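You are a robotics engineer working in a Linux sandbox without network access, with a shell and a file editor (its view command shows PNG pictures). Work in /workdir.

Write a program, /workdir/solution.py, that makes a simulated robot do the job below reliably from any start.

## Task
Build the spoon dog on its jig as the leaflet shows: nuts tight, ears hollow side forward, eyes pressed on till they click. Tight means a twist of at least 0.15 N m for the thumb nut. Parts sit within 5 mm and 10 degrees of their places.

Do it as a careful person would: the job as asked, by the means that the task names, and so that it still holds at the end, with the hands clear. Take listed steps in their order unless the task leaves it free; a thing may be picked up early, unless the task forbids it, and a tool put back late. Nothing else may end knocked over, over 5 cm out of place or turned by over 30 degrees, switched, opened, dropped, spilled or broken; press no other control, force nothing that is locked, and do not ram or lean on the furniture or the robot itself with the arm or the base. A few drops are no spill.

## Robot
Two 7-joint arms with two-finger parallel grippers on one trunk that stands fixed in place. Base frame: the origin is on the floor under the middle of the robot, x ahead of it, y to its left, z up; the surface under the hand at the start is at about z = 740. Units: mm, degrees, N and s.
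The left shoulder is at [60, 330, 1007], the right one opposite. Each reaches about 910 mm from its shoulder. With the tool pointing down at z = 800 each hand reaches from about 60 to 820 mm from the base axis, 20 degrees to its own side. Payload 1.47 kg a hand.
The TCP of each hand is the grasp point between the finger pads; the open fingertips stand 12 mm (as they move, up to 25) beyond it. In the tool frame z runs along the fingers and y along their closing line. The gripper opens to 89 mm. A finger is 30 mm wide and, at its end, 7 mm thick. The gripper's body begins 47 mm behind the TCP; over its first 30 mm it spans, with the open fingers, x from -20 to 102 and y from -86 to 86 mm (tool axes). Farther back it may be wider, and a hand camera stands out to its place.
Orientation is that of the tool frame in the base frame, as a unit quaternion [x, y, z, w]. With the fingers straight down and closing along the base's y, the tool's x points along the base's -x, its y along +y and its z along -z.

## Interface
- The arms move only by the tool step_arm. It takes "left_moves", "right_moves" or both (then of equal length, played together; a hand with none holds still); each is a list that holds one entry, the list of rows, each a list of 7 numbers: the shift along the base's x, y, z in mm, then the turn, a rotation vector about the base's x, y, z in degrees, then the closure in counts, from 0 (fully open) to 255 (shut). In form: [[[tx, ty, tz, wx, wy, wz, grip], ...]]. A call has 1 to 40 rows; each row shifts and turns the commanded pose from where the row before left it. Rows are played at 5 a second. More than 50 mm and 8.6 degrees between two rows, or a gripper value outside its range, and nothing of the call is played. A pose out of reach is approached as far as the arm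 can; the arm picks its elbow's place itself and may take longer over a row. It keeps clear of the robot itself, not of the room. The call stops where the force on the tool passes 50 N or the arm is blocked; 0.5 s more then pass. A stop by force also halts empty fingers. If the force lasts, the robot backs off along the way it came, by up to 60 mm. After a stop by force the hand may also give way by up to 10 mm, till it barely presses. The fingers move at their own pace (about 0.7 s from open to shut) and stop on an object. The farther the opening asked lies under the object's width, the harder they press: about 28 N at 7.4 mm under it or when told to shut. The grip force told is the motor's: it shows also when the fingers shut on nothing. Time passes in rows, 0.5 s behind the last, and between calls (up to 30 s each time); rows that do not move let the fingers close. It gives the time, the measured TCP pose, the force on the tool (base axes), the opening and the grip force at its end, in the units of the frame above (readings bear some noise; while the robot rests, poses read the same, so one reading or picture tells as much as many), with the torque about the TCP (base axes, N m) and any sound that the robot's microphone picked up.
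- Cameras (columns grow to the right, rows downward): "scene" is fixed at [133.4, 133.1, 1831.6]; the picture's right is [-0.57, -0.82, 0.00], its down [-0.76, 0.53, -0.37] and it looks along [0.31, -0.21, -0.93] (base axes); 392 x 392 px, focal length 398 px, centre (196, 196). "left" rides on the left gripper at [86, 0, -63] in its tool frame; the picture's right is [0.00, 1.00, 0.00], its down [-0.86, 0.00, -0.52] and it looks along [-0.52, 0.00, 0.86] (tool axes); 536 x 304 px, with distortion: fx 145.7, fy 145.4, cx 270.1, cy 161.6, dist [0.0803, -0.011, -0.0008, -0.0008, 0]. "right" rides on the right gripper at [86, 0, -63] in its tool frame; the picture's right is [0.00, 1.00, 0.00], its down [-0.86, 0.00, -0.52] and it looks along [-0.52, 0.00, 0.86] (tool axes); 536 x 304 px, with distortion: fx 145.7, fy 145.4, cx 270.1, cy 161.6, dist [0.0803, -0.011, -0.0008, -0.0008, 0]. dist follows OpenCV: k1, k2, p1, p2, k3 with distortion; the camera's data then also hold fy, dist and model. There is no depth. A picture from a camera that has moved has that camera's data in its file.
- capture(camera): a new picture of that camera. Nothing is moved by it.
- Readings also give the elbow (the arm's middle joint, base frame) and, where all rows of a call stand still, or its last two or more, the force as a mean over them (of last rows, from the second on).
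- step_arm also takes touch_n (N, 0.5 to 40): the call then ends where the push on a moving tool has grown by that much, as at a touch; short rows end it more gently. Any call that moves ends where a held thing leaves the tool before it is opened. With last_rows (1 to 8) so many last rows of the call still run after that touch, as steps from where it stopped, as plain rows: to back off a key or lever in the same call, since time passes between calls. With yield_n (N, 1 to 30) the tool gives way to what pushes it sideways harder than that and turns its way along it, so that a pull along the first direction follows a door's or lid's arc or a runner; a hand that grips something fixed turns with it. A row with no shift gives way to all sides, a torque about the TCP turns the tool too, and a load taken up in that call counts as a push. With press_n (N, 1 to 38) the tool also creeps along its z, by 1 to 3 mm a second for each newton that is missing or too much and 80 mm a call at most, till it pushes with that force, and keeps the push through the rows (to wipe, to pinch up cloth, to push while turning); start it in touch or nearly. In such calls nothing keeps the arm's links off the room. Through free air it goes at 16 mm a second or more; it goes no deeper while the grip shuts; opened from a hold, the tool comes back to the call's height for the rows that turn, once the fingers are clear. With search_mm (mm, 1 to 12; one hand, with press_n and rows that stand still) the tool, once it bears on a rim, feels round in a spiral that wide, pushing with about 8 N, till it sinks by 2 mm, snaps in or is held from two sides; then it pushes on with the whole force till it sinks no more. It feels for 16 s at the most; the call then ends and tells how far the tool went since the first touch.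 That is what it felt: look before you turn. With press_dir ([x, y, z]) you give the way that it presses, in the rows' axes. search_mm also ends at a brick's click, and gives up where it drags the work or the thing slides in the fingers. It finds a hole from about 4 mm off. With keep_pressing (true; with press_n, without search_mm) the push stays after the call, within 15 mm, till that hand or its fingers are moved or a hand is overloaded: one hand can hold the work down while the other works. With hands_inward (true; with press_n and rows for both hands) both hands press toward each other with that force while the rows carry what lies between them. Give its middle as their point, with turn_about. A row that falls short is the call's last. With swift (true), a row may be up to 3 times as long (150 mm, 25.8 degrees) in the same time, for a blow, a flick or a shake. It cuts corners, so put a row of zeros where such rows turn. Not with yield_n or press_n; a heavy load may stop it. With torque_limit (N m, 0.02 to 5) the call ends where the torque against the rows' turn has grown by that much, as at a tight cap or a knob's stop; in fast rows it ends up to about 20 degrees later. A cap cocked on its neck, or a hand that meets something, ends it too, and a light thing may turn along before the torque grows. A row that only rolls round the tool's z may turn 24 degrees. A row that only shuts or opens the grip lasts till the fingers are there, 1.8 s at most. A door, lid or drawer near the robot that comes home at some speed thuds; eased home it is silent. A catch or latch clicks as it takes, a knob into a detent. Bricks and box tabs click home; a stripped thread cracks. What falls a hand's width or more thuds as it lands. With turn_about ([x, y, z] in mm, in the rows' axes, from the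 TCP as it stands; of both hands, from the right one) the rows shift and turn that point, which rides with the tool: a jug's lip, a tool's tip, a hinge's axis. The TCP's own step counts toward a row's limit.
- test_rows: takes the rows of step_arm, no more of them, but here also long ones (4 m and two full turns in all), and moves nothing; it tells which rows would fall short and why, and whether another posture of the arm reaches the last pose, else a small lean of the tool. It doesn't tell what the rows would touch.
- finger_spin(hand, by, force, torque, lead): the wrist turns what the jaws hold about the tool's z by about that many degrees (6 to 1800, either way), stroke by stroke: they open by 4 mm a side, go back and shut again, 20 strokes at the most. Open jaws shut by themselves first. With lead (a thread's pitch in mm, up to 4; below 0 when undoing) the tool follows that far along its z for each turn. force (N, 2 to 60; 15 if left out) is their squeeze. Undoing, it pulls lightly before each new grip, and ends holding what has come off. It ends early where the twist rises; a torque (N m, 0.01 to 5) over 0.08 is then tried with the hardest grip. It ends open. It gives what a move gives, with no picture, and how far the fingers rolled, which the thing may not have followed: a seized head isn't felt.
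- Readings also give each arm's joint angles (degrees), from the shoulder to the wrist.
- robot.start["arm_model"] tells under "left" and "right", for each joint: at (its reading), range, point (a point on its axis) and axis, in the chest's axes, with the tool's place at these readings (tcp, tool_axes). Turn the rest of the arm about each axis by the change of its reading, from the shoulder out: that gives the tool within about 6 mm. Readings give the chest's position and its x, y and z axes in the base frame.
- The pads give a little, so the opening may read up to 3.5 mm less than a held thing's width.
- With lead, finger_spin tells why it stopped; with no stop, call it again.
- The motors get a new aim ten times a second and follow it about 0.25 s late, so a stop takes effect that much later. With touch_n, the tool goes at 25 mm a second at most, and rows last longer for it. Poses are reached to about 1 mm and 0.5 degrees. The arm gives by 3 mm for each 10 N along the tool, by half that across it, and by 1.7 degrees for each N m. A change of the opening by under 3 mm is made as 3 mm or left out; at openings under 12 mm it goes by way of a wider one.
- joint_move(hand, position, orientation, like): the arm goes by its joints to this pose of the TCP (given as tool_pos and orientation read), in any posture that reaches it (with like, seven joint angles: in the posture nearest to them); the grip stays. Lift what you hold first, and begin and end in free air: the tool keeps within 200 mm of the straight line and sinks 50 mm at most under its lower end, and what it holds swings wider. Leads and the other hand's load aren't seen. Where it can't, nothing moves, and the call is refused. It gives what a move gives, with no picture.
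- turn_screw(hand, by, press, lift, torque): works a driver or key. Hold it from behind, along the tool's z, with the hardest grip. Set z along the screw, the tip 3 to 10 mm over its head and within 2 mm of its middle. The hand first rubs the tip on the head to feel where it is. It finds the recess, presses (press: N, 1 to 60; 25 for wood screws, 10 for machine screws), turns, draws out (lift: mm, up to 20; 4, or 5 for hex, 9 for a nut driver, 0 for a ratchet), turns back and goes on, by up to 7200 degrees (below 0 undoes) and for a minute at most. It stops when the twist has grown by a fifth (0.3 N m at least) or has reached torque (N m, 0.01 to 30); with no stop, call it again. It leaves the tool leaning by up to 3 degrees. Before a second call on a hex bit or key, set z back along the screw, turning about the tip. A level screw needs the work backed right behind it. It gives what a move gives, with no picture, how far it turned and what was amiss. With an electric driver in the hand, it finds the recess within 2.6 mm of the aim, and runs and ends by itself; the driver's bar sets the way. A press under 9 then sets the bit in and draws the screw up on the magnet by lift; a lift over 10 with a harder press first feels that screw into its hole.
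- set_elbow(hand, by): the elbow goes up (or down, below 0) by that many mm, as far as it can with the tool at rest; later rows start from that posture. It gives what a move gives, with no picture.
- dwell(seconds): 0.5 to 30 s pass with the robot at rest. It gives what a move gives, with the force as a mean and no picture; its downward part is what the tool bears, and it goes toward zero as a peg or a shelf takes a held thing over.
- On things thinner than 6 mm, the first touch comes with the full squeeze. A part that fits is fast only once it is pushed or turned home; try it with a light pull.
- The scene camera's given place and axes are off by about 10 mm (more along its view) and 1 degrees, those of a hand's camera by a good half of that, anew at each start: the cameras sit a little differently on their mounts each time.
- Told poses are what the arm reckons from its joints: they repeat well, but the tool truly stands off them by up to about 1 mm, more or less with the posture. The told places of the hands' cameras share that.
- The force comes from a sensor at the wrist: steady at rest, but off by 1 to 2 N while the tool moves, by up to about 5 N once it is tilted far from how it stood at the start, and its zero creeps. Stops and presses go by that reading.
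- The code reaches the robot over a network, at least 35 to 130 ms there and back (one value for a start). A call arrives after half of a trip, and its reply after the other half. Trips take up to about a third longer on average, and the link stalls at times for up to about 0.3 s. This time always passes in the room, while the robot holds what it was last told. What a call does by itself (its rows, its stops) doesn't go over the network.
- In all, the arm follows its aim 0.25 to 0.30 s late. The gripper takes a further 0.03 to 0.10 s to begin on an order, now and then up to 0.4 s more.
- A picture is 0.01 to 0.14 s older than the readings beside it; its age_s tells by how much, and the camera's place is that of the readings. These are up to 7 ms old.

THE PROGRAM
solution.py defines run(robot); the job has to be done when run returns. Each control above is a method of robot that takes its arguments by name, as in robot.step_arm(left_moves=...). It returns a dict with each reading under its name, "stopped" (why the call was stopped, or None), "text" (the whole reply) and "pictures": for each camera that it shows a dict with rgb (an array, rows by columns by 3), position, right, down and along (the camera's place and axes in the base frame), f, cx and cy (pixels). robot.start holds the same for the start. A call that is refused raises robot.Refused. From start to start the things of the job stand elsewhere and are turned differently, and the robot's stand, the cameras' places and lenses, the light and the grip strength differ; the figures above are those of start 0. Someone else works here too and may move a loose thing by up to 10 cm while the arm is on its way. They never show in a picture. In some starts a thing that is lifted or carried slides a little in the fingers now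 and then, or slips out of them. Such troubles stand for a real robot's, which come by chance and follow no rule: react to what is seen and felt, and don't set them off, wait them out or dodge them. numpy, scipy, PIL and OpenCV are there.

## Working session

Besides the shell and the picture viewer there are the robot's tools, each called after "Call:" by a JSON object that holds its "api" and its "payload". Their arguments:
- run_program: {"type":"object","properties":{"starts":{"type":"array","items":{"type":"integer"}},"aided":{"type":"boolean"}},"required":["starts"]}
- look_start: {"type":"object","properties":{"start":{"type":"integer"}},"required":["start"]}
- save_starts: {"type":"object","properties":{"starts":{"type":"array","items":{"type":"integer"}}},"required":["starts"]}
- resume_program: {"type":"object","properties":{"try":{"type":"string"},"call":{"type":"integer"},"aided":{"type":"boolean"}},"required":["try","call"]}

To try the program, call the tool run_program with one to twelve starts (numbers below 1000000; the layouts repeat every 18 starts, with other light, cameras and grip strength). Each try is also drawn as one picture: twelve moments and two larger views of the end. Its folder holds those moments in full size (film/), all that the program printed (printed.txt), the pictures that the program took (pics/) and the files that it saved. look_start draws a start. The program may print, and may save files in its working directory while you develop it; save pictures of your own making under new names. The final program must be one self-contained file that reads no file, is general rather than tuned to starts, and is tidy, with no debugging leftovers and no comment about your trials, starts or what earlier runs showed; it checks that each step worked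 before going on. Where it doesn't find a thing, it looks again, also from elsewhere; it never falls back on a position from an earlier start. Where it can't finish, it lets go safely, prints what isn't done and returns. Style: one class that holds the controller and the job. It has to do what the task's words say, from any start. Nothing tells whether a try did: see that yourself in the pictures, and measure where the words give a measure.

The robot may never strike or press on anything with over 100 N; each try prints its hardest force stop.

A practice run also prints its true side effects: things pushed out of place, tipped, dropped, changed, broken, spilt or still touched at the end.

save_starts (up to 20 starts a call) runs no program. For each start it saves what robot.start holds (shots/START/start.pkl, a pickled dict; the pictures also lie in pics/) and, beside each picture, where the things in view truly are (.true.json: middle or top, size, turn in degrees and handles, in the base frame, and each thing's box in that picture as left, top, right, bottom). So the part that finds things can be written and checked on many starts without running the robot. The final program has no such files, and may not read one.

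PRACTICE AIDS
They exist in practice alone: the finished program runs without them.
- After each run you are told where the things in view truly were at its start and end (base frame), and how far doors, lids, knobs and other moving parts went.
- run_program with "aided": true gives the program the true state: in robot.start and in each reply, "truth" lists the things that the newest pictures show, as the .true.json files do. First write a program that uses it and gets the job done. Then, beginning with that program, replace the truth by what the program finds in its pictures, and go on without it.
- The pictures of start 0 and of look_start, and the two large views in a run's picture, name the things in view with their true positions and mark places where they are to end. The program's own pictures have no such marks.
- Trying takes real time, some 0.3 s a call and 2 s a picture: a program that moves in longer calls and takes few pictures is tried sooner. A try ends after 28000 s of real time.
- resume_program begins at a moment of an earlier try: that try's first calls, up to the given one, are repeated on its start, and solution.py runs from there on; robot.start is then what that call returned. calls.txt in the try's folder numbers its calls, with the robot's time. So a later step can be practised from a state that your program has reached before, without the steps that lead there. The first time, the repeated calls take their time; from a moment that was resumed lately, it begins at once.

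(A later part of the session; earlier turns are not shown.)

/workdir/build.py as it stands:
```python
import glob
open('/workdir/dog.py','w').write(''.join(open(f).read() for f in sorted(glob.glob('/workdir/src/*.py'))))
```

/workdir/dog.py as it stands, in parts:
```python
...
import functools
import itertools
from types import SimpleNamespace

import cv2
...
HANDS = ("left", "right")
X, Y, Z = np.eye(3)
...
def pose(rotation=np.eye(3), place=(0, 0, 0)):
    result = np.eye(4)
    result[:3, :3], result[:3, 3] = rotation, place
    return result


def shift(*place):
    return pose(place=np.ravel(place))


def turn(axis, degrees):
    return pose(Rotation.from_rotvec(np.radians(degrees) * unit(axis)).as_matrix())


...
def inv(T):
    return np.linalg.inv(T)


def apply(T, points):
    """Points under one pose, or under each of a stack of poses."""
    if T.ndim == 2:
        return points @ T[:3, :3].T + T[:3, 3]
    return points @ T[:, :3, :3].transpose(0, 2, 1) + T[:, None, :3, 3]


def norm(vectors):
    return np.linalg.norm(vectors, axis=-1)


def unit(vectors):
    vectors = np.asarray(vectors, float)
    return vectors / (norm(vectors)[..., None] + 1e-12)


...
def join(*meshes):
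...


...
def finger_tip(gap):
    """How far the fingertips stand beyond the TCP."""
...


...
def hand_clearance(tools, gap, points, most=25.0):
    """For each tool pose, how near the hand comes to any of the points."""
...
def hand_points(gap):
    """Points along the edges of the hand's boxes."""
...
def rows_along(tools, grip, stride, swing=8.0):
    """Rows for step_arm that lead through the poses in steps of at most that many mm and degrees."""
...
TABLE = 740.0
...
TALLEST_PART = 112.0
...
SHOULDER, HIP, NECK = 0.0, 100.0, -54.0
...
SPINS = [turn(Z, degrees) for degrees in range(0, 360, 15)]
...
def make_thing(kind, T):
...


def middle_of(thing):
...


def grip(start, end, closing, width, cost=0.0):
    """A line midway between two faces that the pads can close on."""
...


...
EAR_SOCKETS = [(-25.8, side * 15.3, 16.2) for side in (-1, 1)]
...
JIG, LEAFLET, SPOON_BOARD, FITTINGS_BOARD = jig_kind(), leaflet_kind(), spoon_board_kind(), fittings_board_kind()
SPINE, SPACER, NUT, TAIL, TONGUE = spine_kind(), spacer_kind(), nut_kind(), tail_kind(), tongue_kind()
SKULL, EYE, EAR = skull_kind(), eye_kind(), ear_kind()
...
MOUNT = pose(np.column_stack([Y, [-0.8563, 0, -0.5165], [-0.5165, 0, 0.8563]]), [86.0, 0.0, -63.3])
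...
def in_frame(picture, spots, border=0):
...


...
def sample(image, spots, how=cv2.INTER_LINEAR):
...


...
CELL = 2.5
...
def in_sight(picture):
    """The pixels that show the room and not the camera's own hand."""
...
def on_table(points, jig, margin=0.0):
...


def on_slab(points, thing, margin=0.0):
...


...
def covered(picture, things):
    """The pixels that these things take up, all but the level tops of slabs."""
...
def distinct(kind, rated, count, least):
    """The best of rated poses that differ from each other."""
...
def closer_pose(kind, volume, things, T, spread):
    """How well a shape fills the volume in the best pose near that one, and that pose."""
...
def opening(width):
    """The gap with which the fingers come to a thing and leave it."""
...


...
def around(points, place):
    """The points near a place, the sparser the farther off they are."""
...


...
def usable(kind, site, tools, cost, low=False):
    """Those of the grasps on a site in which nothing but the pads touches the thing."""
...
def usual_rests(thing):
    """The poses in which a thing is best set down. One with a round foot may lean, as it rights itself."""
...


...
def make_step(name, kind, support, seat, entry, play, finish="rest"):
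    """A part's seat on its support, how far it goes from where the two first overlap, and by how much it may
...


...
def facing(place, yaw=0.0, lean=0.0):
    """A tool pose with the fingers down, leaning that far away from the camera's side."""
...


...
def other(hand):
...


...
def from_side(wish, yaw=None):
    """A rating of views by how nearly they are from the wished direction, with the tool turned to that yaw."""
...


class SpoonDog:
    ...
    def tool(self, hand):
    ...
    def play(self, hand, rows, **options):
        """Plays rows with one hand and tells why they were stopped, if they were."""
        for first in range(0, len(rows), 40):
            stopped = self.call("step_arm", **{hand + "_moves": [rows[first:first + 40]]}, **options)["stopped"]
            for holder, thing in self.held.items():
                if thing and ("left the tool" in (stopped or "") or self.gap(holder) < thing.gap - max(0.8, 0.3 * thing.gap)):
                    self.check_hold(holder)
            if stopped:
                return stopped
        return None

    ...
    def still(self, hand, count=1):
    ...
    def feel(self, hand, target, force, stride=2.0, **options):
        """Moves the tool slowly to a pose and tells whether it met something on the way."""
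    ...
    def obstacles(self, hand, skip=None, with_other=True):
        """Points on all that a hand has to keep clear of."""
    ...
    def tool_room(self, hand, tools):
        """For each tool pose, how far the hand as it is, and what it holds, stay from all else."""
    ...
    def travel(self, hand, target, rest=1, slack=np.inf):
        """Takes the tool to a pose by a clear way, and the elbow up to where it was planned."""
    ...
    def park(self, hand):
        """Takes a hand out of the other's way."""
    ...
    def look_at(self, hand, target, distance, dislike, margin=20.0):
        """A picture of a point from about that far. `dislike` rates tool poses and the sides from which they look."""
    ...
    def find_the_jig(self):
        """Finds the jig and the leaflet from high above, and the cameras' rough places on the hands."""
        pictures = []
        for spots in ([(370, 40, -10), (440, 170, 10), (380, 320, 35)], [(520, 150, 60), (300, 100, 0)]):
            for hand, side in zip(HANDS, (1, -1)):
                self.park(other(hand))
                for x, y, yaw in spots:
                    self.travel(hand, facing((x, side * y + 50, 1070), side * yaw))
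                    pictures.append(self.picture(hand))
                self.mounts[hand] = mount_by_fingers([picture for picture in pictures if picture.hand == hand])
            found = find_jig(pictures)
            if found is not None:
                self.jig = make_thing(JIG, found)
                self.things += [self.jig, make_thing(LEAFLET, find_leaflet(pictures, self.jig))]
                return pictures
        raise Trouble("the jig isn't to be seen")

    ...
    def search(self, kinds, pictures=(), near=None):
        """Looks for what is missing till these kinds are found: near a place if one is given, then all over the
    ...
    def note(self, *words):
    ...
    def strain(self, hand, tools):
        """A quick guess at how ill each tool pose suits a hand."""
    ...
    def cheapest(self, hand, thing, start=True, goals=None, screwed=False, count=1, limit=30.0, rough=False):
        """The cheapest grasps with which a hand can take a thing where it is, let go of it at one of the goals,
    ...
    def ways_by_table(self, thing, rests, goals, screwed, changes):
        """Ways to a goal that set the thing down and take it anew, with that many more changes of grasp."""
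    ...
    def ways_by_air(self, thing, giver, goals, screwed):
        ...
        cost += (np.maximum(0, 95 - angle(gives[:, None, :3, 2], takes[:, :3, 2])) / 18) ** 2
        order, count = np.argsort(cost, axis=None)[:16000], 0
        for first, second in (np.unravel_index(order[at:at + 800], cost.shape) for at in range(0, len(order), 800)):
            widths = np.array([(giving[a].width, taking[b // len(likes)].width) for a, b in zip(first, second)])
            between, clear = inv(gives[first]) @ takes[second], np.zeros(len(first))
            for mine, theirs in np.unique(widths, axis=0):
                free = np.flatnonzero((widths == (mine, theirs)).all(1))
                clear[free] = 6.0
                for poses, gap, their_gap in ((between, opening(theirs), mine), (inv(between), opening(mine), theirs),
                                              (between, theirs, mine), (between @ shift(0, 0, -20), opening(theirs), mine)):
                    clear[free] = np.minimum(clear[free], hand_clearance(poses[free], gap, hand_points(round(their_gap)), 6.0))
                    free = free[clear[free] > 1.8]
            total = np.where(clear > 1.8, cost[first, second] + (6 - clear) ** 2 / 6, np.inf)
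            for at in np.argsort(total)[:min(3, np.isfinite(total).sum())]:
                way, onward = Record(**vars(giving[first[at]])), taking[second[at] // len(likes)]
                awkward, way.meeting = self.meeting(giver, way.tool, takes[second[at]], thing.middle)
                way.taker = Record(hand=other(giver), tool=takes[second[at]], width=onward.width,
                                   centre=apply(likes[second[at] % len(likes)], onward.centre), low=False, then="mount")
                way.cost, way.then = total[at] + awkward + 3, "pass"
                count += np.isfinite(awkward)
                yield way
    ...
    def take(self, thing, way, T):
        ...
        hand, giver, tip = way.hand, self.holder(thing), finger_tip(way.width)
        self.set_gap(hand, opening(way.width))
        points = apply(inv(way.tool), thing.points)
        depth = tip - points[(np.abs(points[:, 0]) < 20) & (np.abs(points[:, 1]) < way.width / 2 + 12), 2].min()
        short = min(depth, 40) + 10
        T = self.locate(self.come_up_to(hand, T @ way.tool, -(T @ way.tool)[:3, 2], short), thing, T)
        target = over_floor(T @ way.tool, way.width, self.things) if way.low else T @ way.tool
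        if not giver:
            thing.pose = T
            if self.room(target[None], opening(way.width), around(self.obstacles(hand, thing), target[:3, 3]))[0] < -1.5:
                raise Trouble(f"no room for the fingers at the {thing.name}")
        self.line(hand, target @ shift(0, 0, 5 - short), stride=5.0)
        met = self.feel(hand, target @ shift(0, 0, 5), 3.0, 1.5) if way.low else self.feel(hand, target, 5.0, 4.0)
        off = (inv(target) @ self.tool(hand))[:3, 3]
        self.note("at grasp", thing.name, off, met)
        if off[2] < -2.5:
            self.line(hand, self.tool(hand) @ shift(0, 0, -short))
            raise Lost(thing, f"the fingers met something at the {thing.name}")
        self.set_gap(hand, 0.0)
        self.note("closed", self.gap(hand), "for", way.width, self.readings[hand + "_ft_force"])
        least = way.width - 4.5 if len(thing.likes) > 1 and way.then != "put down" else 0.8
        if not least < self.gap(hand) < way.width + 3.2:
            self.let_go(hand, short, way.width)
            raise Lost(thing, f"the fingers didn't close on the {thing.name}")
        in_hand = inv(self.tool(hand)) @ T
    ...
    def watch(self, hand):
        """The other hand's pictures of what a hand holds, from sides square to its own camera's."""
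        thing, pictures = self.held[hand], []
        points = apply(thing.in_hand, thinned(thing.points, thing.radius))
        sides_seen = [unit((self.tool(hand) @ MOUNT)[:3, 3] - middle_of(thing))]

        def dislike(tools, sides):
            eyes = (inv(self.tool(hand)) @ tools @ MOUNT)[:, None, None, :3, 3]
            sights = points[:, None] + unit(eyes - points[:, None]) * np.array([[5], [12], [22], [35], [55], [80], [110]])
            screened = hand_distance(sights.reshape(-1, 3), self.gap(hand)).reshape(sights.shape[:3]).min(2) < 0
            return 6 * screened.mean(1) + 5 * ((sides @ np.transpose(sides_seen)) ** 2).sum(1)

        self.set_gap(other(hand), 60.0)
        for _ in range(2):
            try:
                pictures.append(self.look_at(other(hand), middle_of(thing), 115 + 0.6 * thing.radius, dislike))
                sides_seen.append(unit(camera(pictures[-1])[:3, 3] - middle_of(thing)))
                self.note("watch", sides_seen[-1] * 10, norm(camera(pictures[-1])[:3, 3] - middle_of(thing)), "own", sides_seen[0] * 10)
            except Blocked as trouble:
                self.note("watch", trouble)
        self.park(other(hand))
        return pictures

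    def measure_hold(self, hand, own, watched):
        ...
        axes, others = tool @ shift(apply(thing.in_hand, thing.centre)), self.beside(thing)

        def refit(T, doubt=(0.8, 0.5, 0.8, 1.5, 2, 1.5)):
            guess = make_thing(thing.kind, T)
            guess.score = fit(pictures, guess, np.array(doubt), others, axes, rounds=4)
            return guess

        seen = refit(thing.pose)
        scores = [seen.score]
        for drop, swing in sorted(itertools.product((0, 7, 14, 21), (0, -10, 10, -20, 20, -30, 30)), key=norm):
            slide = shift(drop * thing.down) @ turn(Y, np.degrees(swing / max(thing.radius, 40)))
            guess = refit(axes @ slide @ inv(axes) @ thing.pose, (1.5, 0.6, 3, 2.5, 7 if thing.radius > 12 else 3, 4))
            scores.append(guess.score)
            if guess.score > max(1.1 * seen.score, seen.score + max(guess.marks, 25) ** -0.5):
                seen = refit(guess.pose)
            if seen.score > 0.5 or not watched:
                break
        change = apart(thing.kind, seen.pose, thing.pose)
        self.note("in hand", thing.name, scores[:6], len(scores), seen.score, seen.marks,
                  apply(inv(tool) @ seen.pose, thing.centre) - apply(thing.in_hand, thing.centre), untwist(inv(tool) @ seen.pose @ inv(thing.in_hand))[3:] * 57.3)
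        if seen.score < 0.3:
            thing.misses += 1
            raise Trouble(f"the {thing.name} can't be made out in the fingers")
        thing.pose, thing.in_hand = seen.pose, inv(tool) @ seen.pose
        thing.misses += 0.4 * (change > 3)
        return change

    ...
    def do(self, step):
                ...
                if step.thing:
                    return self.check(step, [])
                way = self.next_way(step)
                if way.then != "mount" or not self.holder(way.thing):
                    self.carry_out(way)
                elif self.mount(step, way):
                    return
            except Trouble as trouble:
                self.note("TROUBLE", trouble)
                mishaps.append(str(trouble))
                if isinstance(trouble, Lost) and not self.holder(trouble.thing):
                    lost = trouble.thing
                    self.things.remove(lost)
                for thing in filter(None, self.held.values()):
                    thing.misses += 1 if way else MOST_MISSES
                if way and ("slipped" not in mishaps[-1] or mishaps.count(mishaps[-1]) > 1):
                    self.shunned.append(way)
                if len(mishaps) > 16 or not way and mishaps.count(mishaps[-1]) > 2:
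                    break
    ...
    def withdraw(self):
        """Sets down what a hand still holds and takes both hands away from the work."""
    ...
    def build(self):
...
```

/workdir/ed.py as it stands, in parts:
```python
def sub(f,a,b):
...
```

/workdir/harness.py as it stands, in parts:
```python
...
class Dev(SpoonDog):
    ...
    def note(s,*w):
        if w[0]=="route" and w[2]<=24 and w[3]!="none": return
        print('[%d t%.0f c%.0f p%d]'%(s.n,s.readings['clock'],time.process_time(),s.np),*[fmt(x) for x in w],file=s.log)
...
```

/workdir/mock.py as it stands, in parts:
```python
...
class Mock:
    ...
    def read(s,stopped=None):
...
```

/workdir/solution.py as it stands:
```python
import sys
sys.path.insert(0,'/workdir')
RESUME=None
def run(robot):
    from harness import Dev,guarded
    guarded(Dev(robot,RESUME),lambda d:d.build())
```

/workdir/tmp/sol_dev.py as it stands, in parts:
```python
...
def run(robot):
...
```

View /workdir/tmp/v.png

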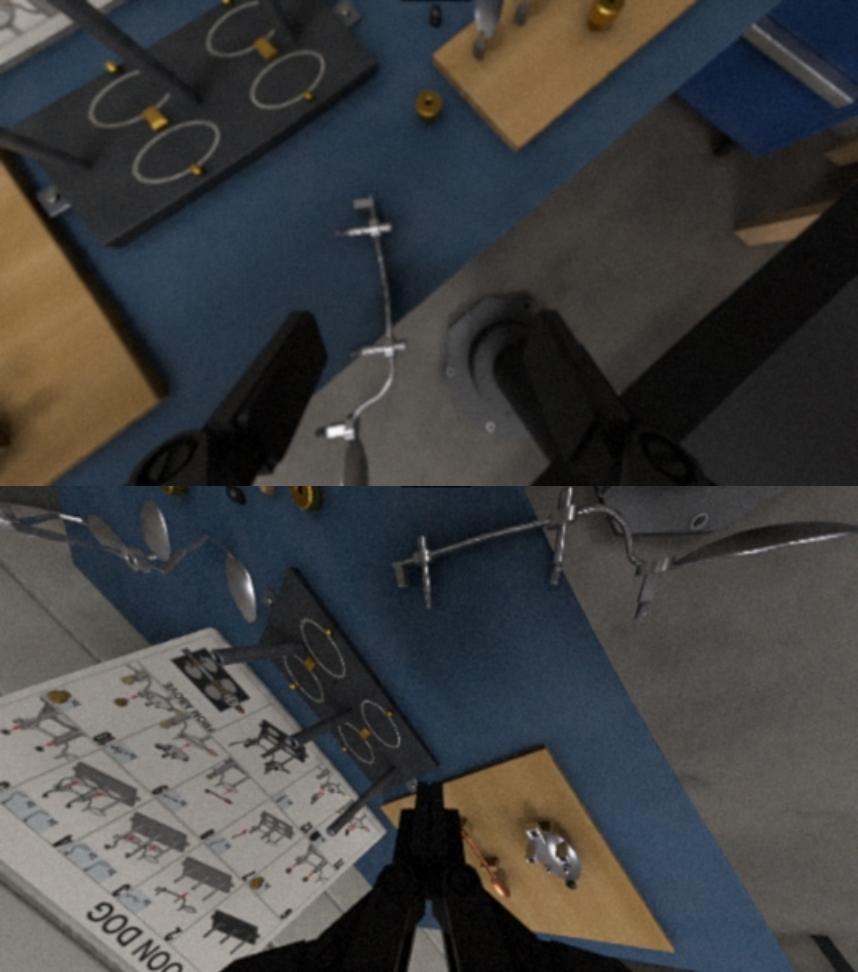

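```bash
cd /workdir; cp bak/src_ctx9a/f_find.py src/f_find.py; python3 build.py; grep -n '.\{121,\}' src/*.py | grep -v self.note | cut -c1-220; grep -n -B1 -A1 "self.note" src/*.py | grep -E "(if |except |for |else).*:$" | head -40
```

```text
src/a_head.py:20:Record = type("Record", (SimpleNamespace,), {"__eq__": object.__eq__, "__ne__": object.__ne__, "__hash__": object.__hash__})
src/d_models.py:111:    grips += [grip((x, 0, 8), (x, 0, 24), way, 5.8, cost) for x, cost in ((SHOULDER, 0.5), (HIP, 8.0)) for way in (X, Y)]
src/d_models.py:210:RACKS += [(FITTINGS_BOARD, kind, shift(x, 30, 2.4), [6, 0, -6]) for kind, x in ((TAIL, -0.5), (EAR, -50.3), (EAR, -100.3))]
src/e_fit.py:213:    others = [each for each in others if each is not body and norm(middle_of(each) - middle_of(body)) < 110 + 1.7 * (each.radius + body.radius)]
src/f_find.py:182:    return label * (cv2.dilate(label, patch) == cv2.erode(label, patch)) * in_sight(picture) * (1 - covered(picture, things))
src/f_find.py:216:            weight = in_frame(picture, spots) * 250 ** 2 / np.maximum(np.einsum("ijk,ijk->ij", points, points), 150 ** 2)
src/f_find.py:275:    rated = [closer_pose(kind, volume, things, T, spread) for _, T in distinct(kind, rated, 3 * count, 0.25 * kind.radius + 4)]
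src/f_find.py:285:        result[:, :3, :3], result[:, :3, 3] = Rotation.from_rotvec(guesses[:, 3:], degrees=True).as_matrix(), middle + guesses[:, :3]
src/f_find.py:348:    places = volume.low + CELL * np.moveaxis(np.mgrid[:volume.share.shape[1], :volume.share.shape[2], :1][..., 0], 0, -1)
src/f_find.py:405:    low, high = (np.append(middle_of(thing)[:2] + side * reach, TABLE + rise) for side, rise in ((-1, -2), (1, TALLEST_PART + 16)))
src/f_find.py:412:        guess = make_thing(thing.kind, turn(Z, flip + np.degrees(np.arctan2(way[1], way[0]) - np.arctan2(lies[1], lies[0]))) @ rest)
src/g_grasp.py:67:    tips = apply(tool, np.array([(x, y * (opening(width) / 2 + 7), finger_tip(width)) for x in (-15, 15) for y in (-1, 1)]))
src/g_grasp.py:82:                yield usable(thing.kind, site, inv(thing.pose) @ np.array(tools), site.cost + 2 + (sides / 16) ** 2, True)
src/g_grasp.py:88:    leans = [np.eye(4)] + [turn(Z, yaw) @ turn(Y, lean) @ turn(Z, -yaw) for lean in (22, 44) for yaw in range(0, 360, 60)]
src/g_grasp.py:118:    return (grasps.tool[:, 2, 2] < -0.997) & (norm(grasps.centre[:, :2] - apply(grasps.tool, 22 * Z[None])[:, 0, :2]) < 3) \
src/g_grasp.py:153:    steps += [make_step(f"{side} ear", EAR, SKULL, (x, y, z - 12), 12.0, 0.8) for side, (x, y, z) in zip(HANDS, EAR_SOCKETS)]
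src/h_robot.py:36:    tools = np.array([facing(target, yaw, lean) @ turn(Z, roll) for yaw in range(0, 360, 20) for lean, roll in attitudes])
src/h_robot.py:38:    backs = np.array([shift(-apply(MOUNT, turn(X, tilt)[:3, 2] * length)) for tilt, length in zip(tilts, distance * farther)])
src/h_robot.py:108:                if thing and ("left the tool" in (stopped or "") or self.gap(holder) < thing.gap - max(0.8, 0.3 * thing.gap)):
src/h_robot.py:131:            stopped = self.play(hand, rows_along([self.tool(hand), *way], self.grip[hand], stride) + self.still(hand, rest))
src/i_plan.py:78:        free = on_table(ground, self.jig, 20) & ~on_slab(ground, self.jig, -25) & (ground[..., 0] < self.jig.pose[0, 3] + 100)
src/i_plan.py:93:        poses = np.array([spin @ shift(-apply(rest, thing.middle) * [1, 1, 0]) @ rest for rest in rests for spin in SPINS[::2]])
src/i_plan.py:131:        poses = np.array([shift(x - 110, y / 3, z) @ turn(Z, yaw) @ turn(X, roll) @ turn(Y, pitch) @ base @ shift(-middle)
src/i_plan.py:132:                          for z in (900, 970) for yaw in (-25, 0, 25) for roll in (-25, 0, 25) for pitch in range(0, 360, 30)])
src/i_plan.py:133:        cost = sum(0.2 * self.strain(hand, poses @ grasp) for hand, grasp in grasps.items()) + (poses[:, 2, 3] - 900) / 150
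src/i_plan.py:151:        gives, takes = np.array([way.tool for way in giving]), np.array([like @ way.tool for way in taking for like in likes])
src/i_plan.py:162:                                              (between, theirs, mine), (between @ shift(0, 0, -20), opening(theirs), mine)):
src/i_plan.py:163:                    clear[free] = np.minimum(clear[free], hand_clearance(poses[free], gap, hand_points(round(their_gap)), 6.0))
src/i_plan.py:185:            return ways + list(itertools.islice(self.ways_by_table(thing, usual_rests(thing), goals, screwed, 0), count))
src/i_plan.py:211:        ways = [way for hand in HANDS for way in self.cheapest(hand, thing, rough=True)] if not self.holder(thing) else []
src/j_job.py:49:            return shift(middle_of(seen)) @ pose(Rotation.align_vectors(seen.pose[:3, 2], T[:3, 2])[0].as_matrix() @ T[:3, :3]) @ shift(-thing.middle)
src/j_job.py:63:            if self.room(target[None], opening(way.width), around(self.obstacles(hand, thing), target[:3, 3]))[0] < -1.5:
src/j_job.py:114:            sights = points[:, None] + unit(eyes - points[:, None]) * np.array([[5], [12], [22], [35], [55], [80], [110]])
src/j_job.py:153:                  apply(inv(tool) @ seen.pose, thing.centre) - apply(thing.in_hand, thing.centre), untwist(inv(tool) @ seen.pose @ inv(thing.in_hand))[3:] * 57.3)
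src/j_job.py:184:            cost[np.minimum(self.tool_room(hand, tools), self.tool_room(hand, shift(0, 0, -22) @ tools) + 5) < 10] = np.inf
src/j_job.py:201:        self.travel(hand, (way.meeting if way.then == "pass" else shift(0, 0, 30) @ way.poses[-1]) @ inv(thing.in_hand), 2)
src/j_job.py:397:        if change > 8 or change > 2.5 and not self.cheapest(hand, thing, goals=goal[None], screwed=step.finish == "screw"):
src/h_robot.py-300-        if not best:
src/h_robot.py-355-                except Blocked as trouble:
src/h_robot.py-393-            if score < 0.3:
src/h_robot.py-408-                    except Blocked as trouble:
src/h_robot.py-434-        if len(close) > 1 and seen.marks > 12 and score < min(0.33, 0.55 * thing.score):
src/h_robot.py-445-            if apart(kind, old.pose, new.pose) < 3 or new.score < 1.15 * score:
src/j_job.py-46-        if score < min(0.33, 0.6 * thing.score):
src/j_job.py-69-        if off[2] < -2.5:
src/j_job.py-124-            except Blocked as trouble:
src/j_job.py-221-        if score < 0.22:
src/j_job.py-234-            if score > 0.25:
src/j_job.py-266-            if tries[-1][2] < inside:
src/j_job.py-280-            if not met or short < 1.5 or short < near and before - short < 0.4:
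src/j_job.py-300-        if pull > 1.0:
src/j_job.py-324-            if "torque asked for" in (reply["stopped"] or ""):
src/j_job.py-374-        if self.feel(hand, shift(0, 0, -3) @ target, 3.0, 1.0):
src/j_job.py-488-        if seen.score < 0.45 or (seen.pose - seat.pose)[2, 3] < -2.5:
src/j_job.py-526-            except Trouble as trouble:
```

```bash
cd /workdir; cat > tmp/e10.py <<'E'
from ed import *
sub('a_head.py','''Record = type("Record", (SimpleNamespace,), {"__eq__": object.__eq__, "__ne__": object.__ne__, "__hash__": object.__hash__})
''','''
# Plain named values. Two records are the same only if they are one object.
Record = type("Record", (SimpleNamespace,), {name: getattr(object, name) for name in ("__eq__", "__ne__", "__hash__")})
''')
sub('d_models.py','''    grips += [grip((x, 0, 8), (x, 0, 24), way, 5.8, cost) for x, cost in ((SHOULDER, 0.5), (HIP, 8.0)) for way in (X, Y)]
''','''    grips += [grip((x, 0, 8), (x, 0, 24), way, 5.8, cost)
              for x, cost in ((SHOULDER, 0.5), (HIP, 8.0)) for way in (X, Y)]
''')
sub('d_models.py','''RACKS += [(FITTINGS_BOARD, kind, shift(x, 30, 2.4), [6, 0, -6]) for kind, x in ((TAIL, -0.5), (EAR, -50.3), (EAR, -100.3))]
''','''RACKS += [(FITTINGS_BOARD, kind, shift(x, 30, 2.4), [6, 0, -6])
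          for kind, x in ((TAIL, -0.5), (EAR, -50.3), (EAR, -100.3))]
''')
sub('e_fit.py','''    others = [each for each in others if each is not body and norm(middle_of(each) - middle_of(body)) < 110 + 1.7 * (each.radius + body.radius)]
''','''    others = [each for each in others if each is not body
              and norm(middle_of(each) - middle_of(body)) < 110 + 1.7 * (each.radius + body.radius)]
''')
sub('f_find.py','''    return label * (cv2.dilate(label, patch) == cv2.erode(label, patch)) * in_sight(picture) * (1 - covered(picture, things))
''','''    inner = cv2.dilate(label, patch) == cv2.erode(label, patch)
    return label * inner * in_sight(picture) * (1 - covered(picture, things))
''')
sub('f_find.py','''            weight = in_frame(picture, spots) * 250 ** 2 / np.maximum(np.einsum("ijk,ijk->ij", points, points), 150 ** 2)
            total[tuple(part.T)] += sample(maps, spots) * weight[..., None]
''','''            weight = 250 ** 2 / np.maximum(np.einsum("ijk,ijk->ij", points, points), 150 ** 2)
            total[tuple(part.T)] += sample(maps, spots) * (in_frame(picture, spots) * weight)[..., None]
''')
sub('f_find.py','''    rated = [closer_pose(kind, volume, things, T, spread) for _, T in distinct(kind, rated, 3 * count, 0.25 * kind.radius + 4)]
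''','''    rated = distinct(kind, rated, 3 * count, 0.25 * kind.radius + 4)
    rated = [closer_pose(kind, volume, things, T, spread) for _, T in rated]
''')
sub('f_find.py','''        result[:, :3, :3], result[:, :3, 3] = Rotation.from_rotvec(guesses[:, 3:], degrees=True).as_matrix(), middle + guesses[:, :3]
''','''        result[:, :3, :3] = Rotation.from_rotvec(guesses[:, 3:], degrees=True).as_matrix()
        result[:, :3, 3] = middle + guesses[:, :3]
''')
sub('f_find.py','''    places = volume.low + CELL * np.moveaxis(np.mgrid[:volume.share.shape[1], :volume.share.shape[2], :1][..., 0], 0, -1)
''','''    places = volume.low + CELL * np.moveaxis(np.indices((*volume.share.shape[1:3], 1))[..., 0], 0, -1)
''')
sub('f_find.py','''    low, high = (np.append(middle_of(thing)[:2] + side * reach, TABLE + rise) for side, rise in ((-1, -2), (1, TALLEST_PART + 16)))
''','''    low = np.append(middle_of(thing)[:2] - reach, TABLE - 2)
    high = np.append(middle_of(thing)[:2] + reach, TABLE + TALLEST_PART + 16)
''')
sub('f_find.py','''        guess = make_thing(thing.kind, turn(Z, flip + np.degrees(np.arctan2(way[1], way[0]) - np.arctan2(lies[1], lies[0]))) @ rest)
''','''        yaw = np.degrees(np.arctan2(way[1], way[0]) - np.arctan2(lies[1], lies[0]))
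        guess = make_thing(thing.kind, turn(Z, flip + yaw) @ rest)
''')
sub('g_grasp.py','''    tips = apply(tool, np.array([(x, y * (opening(width) / 2 + 7), finger_tip(width)) for x in (-15, 15) for y in (-1, 1)]))
''','''    outer = opening(width) / 2 + 7
    tips = apply(tool, np.array([(x, y, finger_tip(width)) for x in (-15, 15) for y in (-outer, outer)]))
''')
sub('g_grasp.py','''                yield usable(thing.kind, site, inv(thing.pose) @ np.array(tools), site.cost + 2 + (sides / 16) ** 2, True)
''','''                cost = site.cost + 2 + (sides / 16) ** 2
                yield usable(thing.kind, site, inv(thing.pose) @ np.array(tools), cost, True)
''')
sub('g_grasp.py','''    leans = [np.eye(4)] + [turn(Z, yaw) @ turn(Y, lean) @ turn(Z, -yaw) for lean in (22, 44) for yaw in range(0, 360, 60)]
''','''    leans = [np.eye(4)] + [spin @ turn(Y, lean) @ inv(spin) for lean in (22, 44) for spin in SPINS[::4]]
''')
sub('g_grasp.py','''    return (grasps.tool[:, 2, 2] < -0.997) & (norm(grasps.centre[:, :2] - apply(grasps.tool, 22 * Z[None])[:, 0, :2]) < 3) \\
        & (grasps.width > 20)
''','''    off_axis = norm(grasps.centre[:, :2] - apply(grasps.tool, 22 * Z[None])[:, 0, :2])
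    return (grasps.tool[:, 2, 2] < -0.997) & (off_axis < 3) & (grasps.width > 20)
''')
sub('g_grasp.py','''    steps += [make_step(f"{side} ear", EAR, SKULL, (x, y, z - 12), 12.0, 0.8) for side, (x, y, z) in zip(HANDS, EAR_SOCKETS)]
''','''    steps += [make_step(f"{side} ear", EAR, SKULL, mouth - 12 * Z, 12.0, 0.8) for side, mouth in zip(HANDS, EAR_SOCKETS)]
'''.replace('12.0, 0.8) for side','12.0, 0.8)\n              for side'))
sub('h_robot.py','''    tools = np.array([facing(target, yaw, lean) @ turn(Z, roll) for yaw in range(0, 360, 20) for lean, roll in attitudes])
''','''    tools = np.array([facing(target, yaw, lean) @ turn(Z, roll)
                      for yaw in range(0, 360, 20) for lean, roll in attitudes])
''')
sub('h_robot.py','''    backs = np.array([shift(-apply(MOUNT, turn(X, tilt)[:3, 2] * length)) for tilt, length in zip(tilts, distance * farther)])
''','''    backs = np.array([shift(-apply(MOUNT, turn(X, tilt)[:3, 2] * length))
                      for tilt, length in zip(tilts, distance * farther)])
''')
sub('h_robot.py','''            for holder, thing in self.held.items():
                if thing and ("left the tool" in (stopped or "") or self.gap(holder) < thing.gap - max(0.8, 0.3 * thing.gap)):
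''','''            dropped = "left the tool" in (stopped or "")
            for holder, thing in self.held.items():
                if thing and (dropped or self.gap(holder) < thing.gap - max(0.8, 0.3 * thing.gap)):
''')
sub('h_robot.py','''            stopped = self.play(hand, rows_along([self.tool(hand), *way], self.grip[hand], stride) + self.still(hand, rest))
''','''            rows = rows_along([self.tool(hand), *way], self.grip[hand], stride)
            stopped = self.play(hand, rows + self.still(hand, rest))
''')
sub('i_plan.py','''        free = on_table(ground, self.jig, 20) & ~on_slab(ground, self.jig, -25) & (ground[..., 0] < self.jig.pose[0, 3] + 100)
''','''        free = on_table(ground, self.jig, 20) & ~on_slab(ground, self.jig, -25)
        free &= ground[..., 0] < self.jig.pose[0, 3] + 100
''')
sub('i_plan.py','''        poses = np.array([spin @ shift(-apply(rest, thing.middle) * [1, 1, 0]) @ rest for rest in rests for spin in SPINS[::2]])
''','''        poses = np.array([spin @ shift(-apply(rest, thing.middle) * [1, 1, 0]) @ rest
                          for rest in rests for spin in SPINS[::2]])
''')
sub('i_plan.py','''        poses = np.array([shift(x - 110, y / 3, z) @ turn(Z, yaw) @ turn(X, roll) @ turn(Y, pitch) @ base @ shift(-middle)
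                          for z in (900, 970) for yaw in (-25, 0, 25) for roll in (-25, 0, 25) for pitch in range(0, 360, 30)])
        cost = sum(0.2 * self.strain(hand, poses @ grasp) for hand, grasp in grasps.items()) + (poses[:, 2, 3] - 900) / 150
''','''        choices = itertools.product((900, 970), (-25, 0, 25), (-25, 0, 25), range(0, 360, 30))
        poses = np.array([shift(x - 110, y / 3, z) @ turn(Z, yaw) @ turn(X, roll) @ turn(Y, pitch)
                          for z, yaw, roll, pitch in choices]) @ base @ shift(-middle)
        cost = sum(0.2 * self.strain(hand, poses @ grasp) for hand, grasp in grasps.items())
        cost += (poses[:, 2, 3] - 900) / 150
''')
sub('i_plan.py','''        gives, takes = np.array([way.tool for way in giving]), np.array([like @ way.tool for way in taking for like in likes])
''','''        gives = np.array([way.tool for way in giving])
        takes = np.array([like @ way.tool for way in taking for like in likes])
''')
sub('i_plan.py','''                for poses, gap, their_gap in ((between, opening(theirs), mine), (inv(between), opening(mine), theirs),
                                              (between, theirs, mine), (between @ shift(0, 0, -20), opening(theirs), mine)):
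                    clear[free] = np.minimum(clear[free], hand_clearance(poses[free], gap, hand_points(round(their_gap)), 6.0))
                    free = free[clear[free] > 1.8]
''','''                moments = ((between, opening(theirs), mine), (inv(between), opening(mine), theirs),
                           (between, theirs, mine), (between @ shift(0, 0, -20), opening(theirs), mine))
                for poses, gap, their_gap in moments:
                    room = hand_clearance(poses[free], gap, hand_points(round(their_gap)), 6.0)
                    clear[free] = np.minimum(clear[free], room)
                    free = free[clear[free] > 1.8]
''')
sub('i_plan.py','''            return ways + list(itertools.islice(self.ways_by_table(thing, usual_rests(thing), goals, screwed, 0), count))
''','''            by_table = self.ways_by_table(thing, usual_rests(thing), goals, screwed, 0)
            return ways + list(itertools.islice(by_table, count))
''')
sub('i_plan.py','''        ways = [way for hand in HANDS for way in self.cheapest(hand, thing, rough=True)] if not self.holder(thing) else []
''','''        ways = [way for hand in HANDS if not self.holder(thing) for way in self.cheapest(hand, thing, rough=True)]
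''')
sub('j_job.py','''            return shift(middle_of(seen)) @ pose(Rotation.align_vectors(seen.pose[:3, 2], T[:3, 2])[0].as_matrix() @ T[:3, :3]) @ shift(-thing.middle)
''','''            lean = Rotation.align_vectors(seen.pose[:3, 2], T[:3, 2])[0].as_matrix()
            return pose(lean @ T[:3, :3], middle_of(seen)) @ shift(-thing.middle)
''')
sub('j_job.py','''            thing.pose = T
            if self.room(target[None], opening(way.width), around(self.obstacles(hand, thing), target[:3, 3]))[0] < -1.5:
''','''            thing.pose, near = T, around(self.obstacles(hand, thing), target[:3, 3])
            if self.room(target[None], opening(way.width), near)[0] < -1.5:
''')
sub('j_job.py','''            sights = points[:, None] + unit(eyes - points[:, None]) * np.array([[5], [12], [22], [35], [55], [80], [110]])
''','''            sights = points[:, None] + unit(eyes - points[:, None]) * np.vstack([5, 12, 22, 35, 55, 80, 110])
''')
sub('j_job.py','''            cost[np.minimum(self.tool_room(hand, tools), self.tool_room(hand, shift(0, 0, -22) @ tools) + 5) < 10] = np.inf
''','''            cost[(self.tool_room(hand, tools) < 10) | (self.tool_room(hand, shift(0, 0, -22) @ tools) < 5)] = np.inf
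''')
sub('j_job.py','''        self.travel(hand, (way.meeting if way.then == "pass" else shift(0, 0, 30) @ way.poses[-1]) @ inv(thing.in_hand), 2)
''','''        halt = way.meeting if way.then == "pass" else shift(0, 0, 30) @ way.poses[-1]
        self.travel(hand, halt @ inv(thing.in_hand), 2)
''')
sub('j_job.py','''        if change > 8 or change > 2.5 and not self.cheapest(hand, thing, goals=goal[None], screwed=step.finish == "screw"):
''','''        if change > 8 or change > 2.5 and not self.cheapest(hand, thing, False, goal[None], step.finish == "screw"):
''')
# notes that stood alone in a block
sub('h_robot.py','''                    try:
                        self.park(other(hand))
                        pictures.append(self.look_at(hand, spot, distance, from_side(wish)))
                    except Blocked as trouble:
                        self.note("survey", trouble)
''','''                    with contextlib.suppress(Blocked):
                        self.park(other(hand))
                        pictures.append(self.look_at(hand, spot, distance, from_side(wish)))
''')
sub('h_robot.py','''                except Blocked as trouble:
                    self.note("look_at", trouble)
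''','''                except Blocked:
''')
sub('h_robot.py','''        if len(close) > 1 and seen.marks > 12 and score < min(0.33, 0.55 * thing.score):
            self.note("absent", thing.name, score, thing.score)
''','''        self.note("absent?", thing.name, score, thing.score, len(close), seen.marks)
''')
sub('j_job.py','''            try:
                pictures.append(self.look_at(other(hand), middle_of(thing), 115''','''            with contextlib.suppress(Blocked):
                pictures.append(self.look_at(other(hand), middle_of(thing), 115''')
sub('j_job.py','''            except Blocked as trouble:
                self.note("watch", trouble)
''','')
sub('j_job.py','''        scores = [seen.score]
''','''        self.note("  first fit", seen.score)
''')
sub('j_job.py','''            scores.append(guess.score)
''','')
sub('j_job.py','''self.note("in hand", thing.name, scores[:6], len(scores), seen.score''','''self.note("in hand", thing.name, drop, swing, seen.score''')
sub('j_job.py','''        met = self.feel(hand, target @ shift(0, 0, 5), 3.0, 1.5) if way.low else self.feel(hand, target, 5.0, 4.0)
        off = (inv(target) @ self.tool(hand))[:3, 3]
        self.note("at grasp", thing.name, off, met)
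        if off[2] < -2.5:
''','''        if way.low:
            self.feel(hand, target @ shift(0, 0, 5), 3.0, 1.5)
        else:
            self.feel(hand, target, 5.0, 4.0)
        self.note("at grasp", thing.name, (inv(target) @ self.tool(hand))[:3, 3])
        if (inv(target) @ self.tool(hand))[2, 3] < -2.5:
''')
sub('j_job.py','''                self.note("TROUBLE", trouble)
''','''                self.note("TROUBLE", trouble)
                print(f"At the {step.name}: {trouble}.")
''')
sub('j_job.py','''        except Trouble as trouble:
            print(f"Stopped: {trouble}.")
        finally:
            self.withdraw()
''','''        except Exception as trouble:
            self.note("STOPPED", traceback.format_exc())
            print(f"Stopped: {trouble}.")
        self.withdraw()
''')
sub('a_head.py','import itertools\n','import itertools\nimport traceback  # note\n')
E
./py tmp/e10.py
cat >> harness.py <<'E'
def _logged(name):
    def f(s,*a,**k):
        try: return getattr(SpoonDog,name)(s,*a,**k)
        except Blocked as t: s.note('blocked',name,t); raise
    setattr(Dev,name,f)
for _n in ('look_at','travel'): _logged(_n)
E
sed -i 's|        if w\[0\]=="route" and w\[2\]<=24 and w\[3\]!="none": return|&\n        if w[0]=="absent?" and not (w[4]>1 and w[5]>12 and w[2]<0.36) or w[0]=="  first fit" and w[1]>0.5: return|' harness.py
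cat > final.py <<'E'
"""dog.py without its notes -> the self-contained program (tmp/final_solution.py)"""
import ast,re,subprocess,builtins
subprocess.run(['python3','/workdir/build.py'])
src=open('/workdir/dog.py').read(); lines=src.split('\n'); drop=set()
for n in ast.walk(ast.parse(src)):
    if isinstance(n,ast.Expr) and isinstance(n.value,ast.Call) and getattr(n.value.func,'attr','')=='note': drop|=set(range(n.lineno-1,n.end_lineno))
    if isinstance(n,ast.FunctionDef) and n.name=='note': drop|=set(range(n.lineno-2,n.end_lineno))
out='\n'.join(l for i,l in enumerate(lines) if i not in drop and not l.endswith('# note')).rstrip()+'\n\n\ndef run(robot):\n    SpoonDog(robot).build()\n'
tree=ast.parse(out); open('/workdir/tmp/final_solution.py','w').write(out)
for i,l in enumerate(out.split('\n')):
    if len(l)>120 or l!=l.rstrip(): print('long/ws',i+1,l)
if re.search(r'\bnote\b',out): print('note left')
if '\n\n\n\n' in out or re.search(r'\n\n\n +\S',out): print('blank lines')
loads={n.id for n in ast.walk(tree) if isinstance(n,ast.Name) and isinstance(n.ctx,ast.Load)}|{n.attr for n in ast.walk(tree) if isinstance(n,ast.Attribute) and isinstance(n.ctx,ast.Load)}
for n in ast.walk(tree):
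    if isinstance(n,(ast.FunctionDef,ast.ClassDef)) and n.name not in loads and n.name not in('run','__init__'): print('unused',n.name)
    if isinstance(n,ast.alias) and (n.asname or n.name) not in loads: print('unused import',n.name)
    if isinstance(n,ast.Attribute) and isinstance(n.ctx,ast.Store) and n.attr not in loads: print('unused attr',n.attr)
    if isinstance(n,ast.FunctionDef):
        L={m.id for m in ast.walk(n) if isinstance(m,ast.Name) and isinstance(m.ctx,ast.Load)}
        S={m.id for m in ast.walk(n) if isinstance(m,ast.Name) and isinstance(m.ctx,ast.Store)}|{a.arg for a in n.args.args}|{m.name for m in ast.walk(n) if isinstance(m,ast.ExceptHandler) and m.name}
        if S-L-{'_','self'}: print('unused in',n.name,S-L-{'_','self'})
    if isinstance(n,ast.Call) and getattr(n.func,'id','')=='Record':
        for k in n.keywords:
            if k.arg and k.arg not in loads: print('unused field',k.arg)
for n in tree.body:
    if isinstance(n,ast.Assign):
        for m in ast.walk(n):
            if isinstance(m,ast.Name) and isinstance(m.ctx,ast.Store) and m.id not in loads: print('unused global',m.id)
print(len(out.split('\n')),'lines')
E
python3 final.py
```

```text
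2728 lines
```

```bash
cd /workdir; export OPENBLAS_NUM_THREADS=1 OMP_NUM_THREADS=1; ./rs
(timeout 560 python3 mock.py 1 > tmp/m1.out 2>&1 & timeout 560 python3 mock.py 4 > tmp/m4.out 2>&1; wait); tail -5 tmp/m1.out tmp/m4.out; grep -h "TROUBLE\|STOPPED\|END" tmp/mock/1/log.txt tmp/mock/4/log.txt
```

```text
[676 t1355 c200 p208] END 398 MB
[784 t1525 c243 p248] END 406 MBtail: option used in invalid context -- 5
```

```bash
cd /workdir; tail -n 4 tmp/m1.out; tail -n 4 tmp/m4.out; cp tmp/final_solution.py solution.py
```

```text
MOCK t1261 placed left ear
MOCK t1319 contact right ear 0.3
MOCK t1320 placed right ear
The spoon dog is built.
MOCK t1428 placed left ear
MOCK t1486 contact right ear 0.2
MOCK t1488 placed right ear
The spoon dog is built.
```

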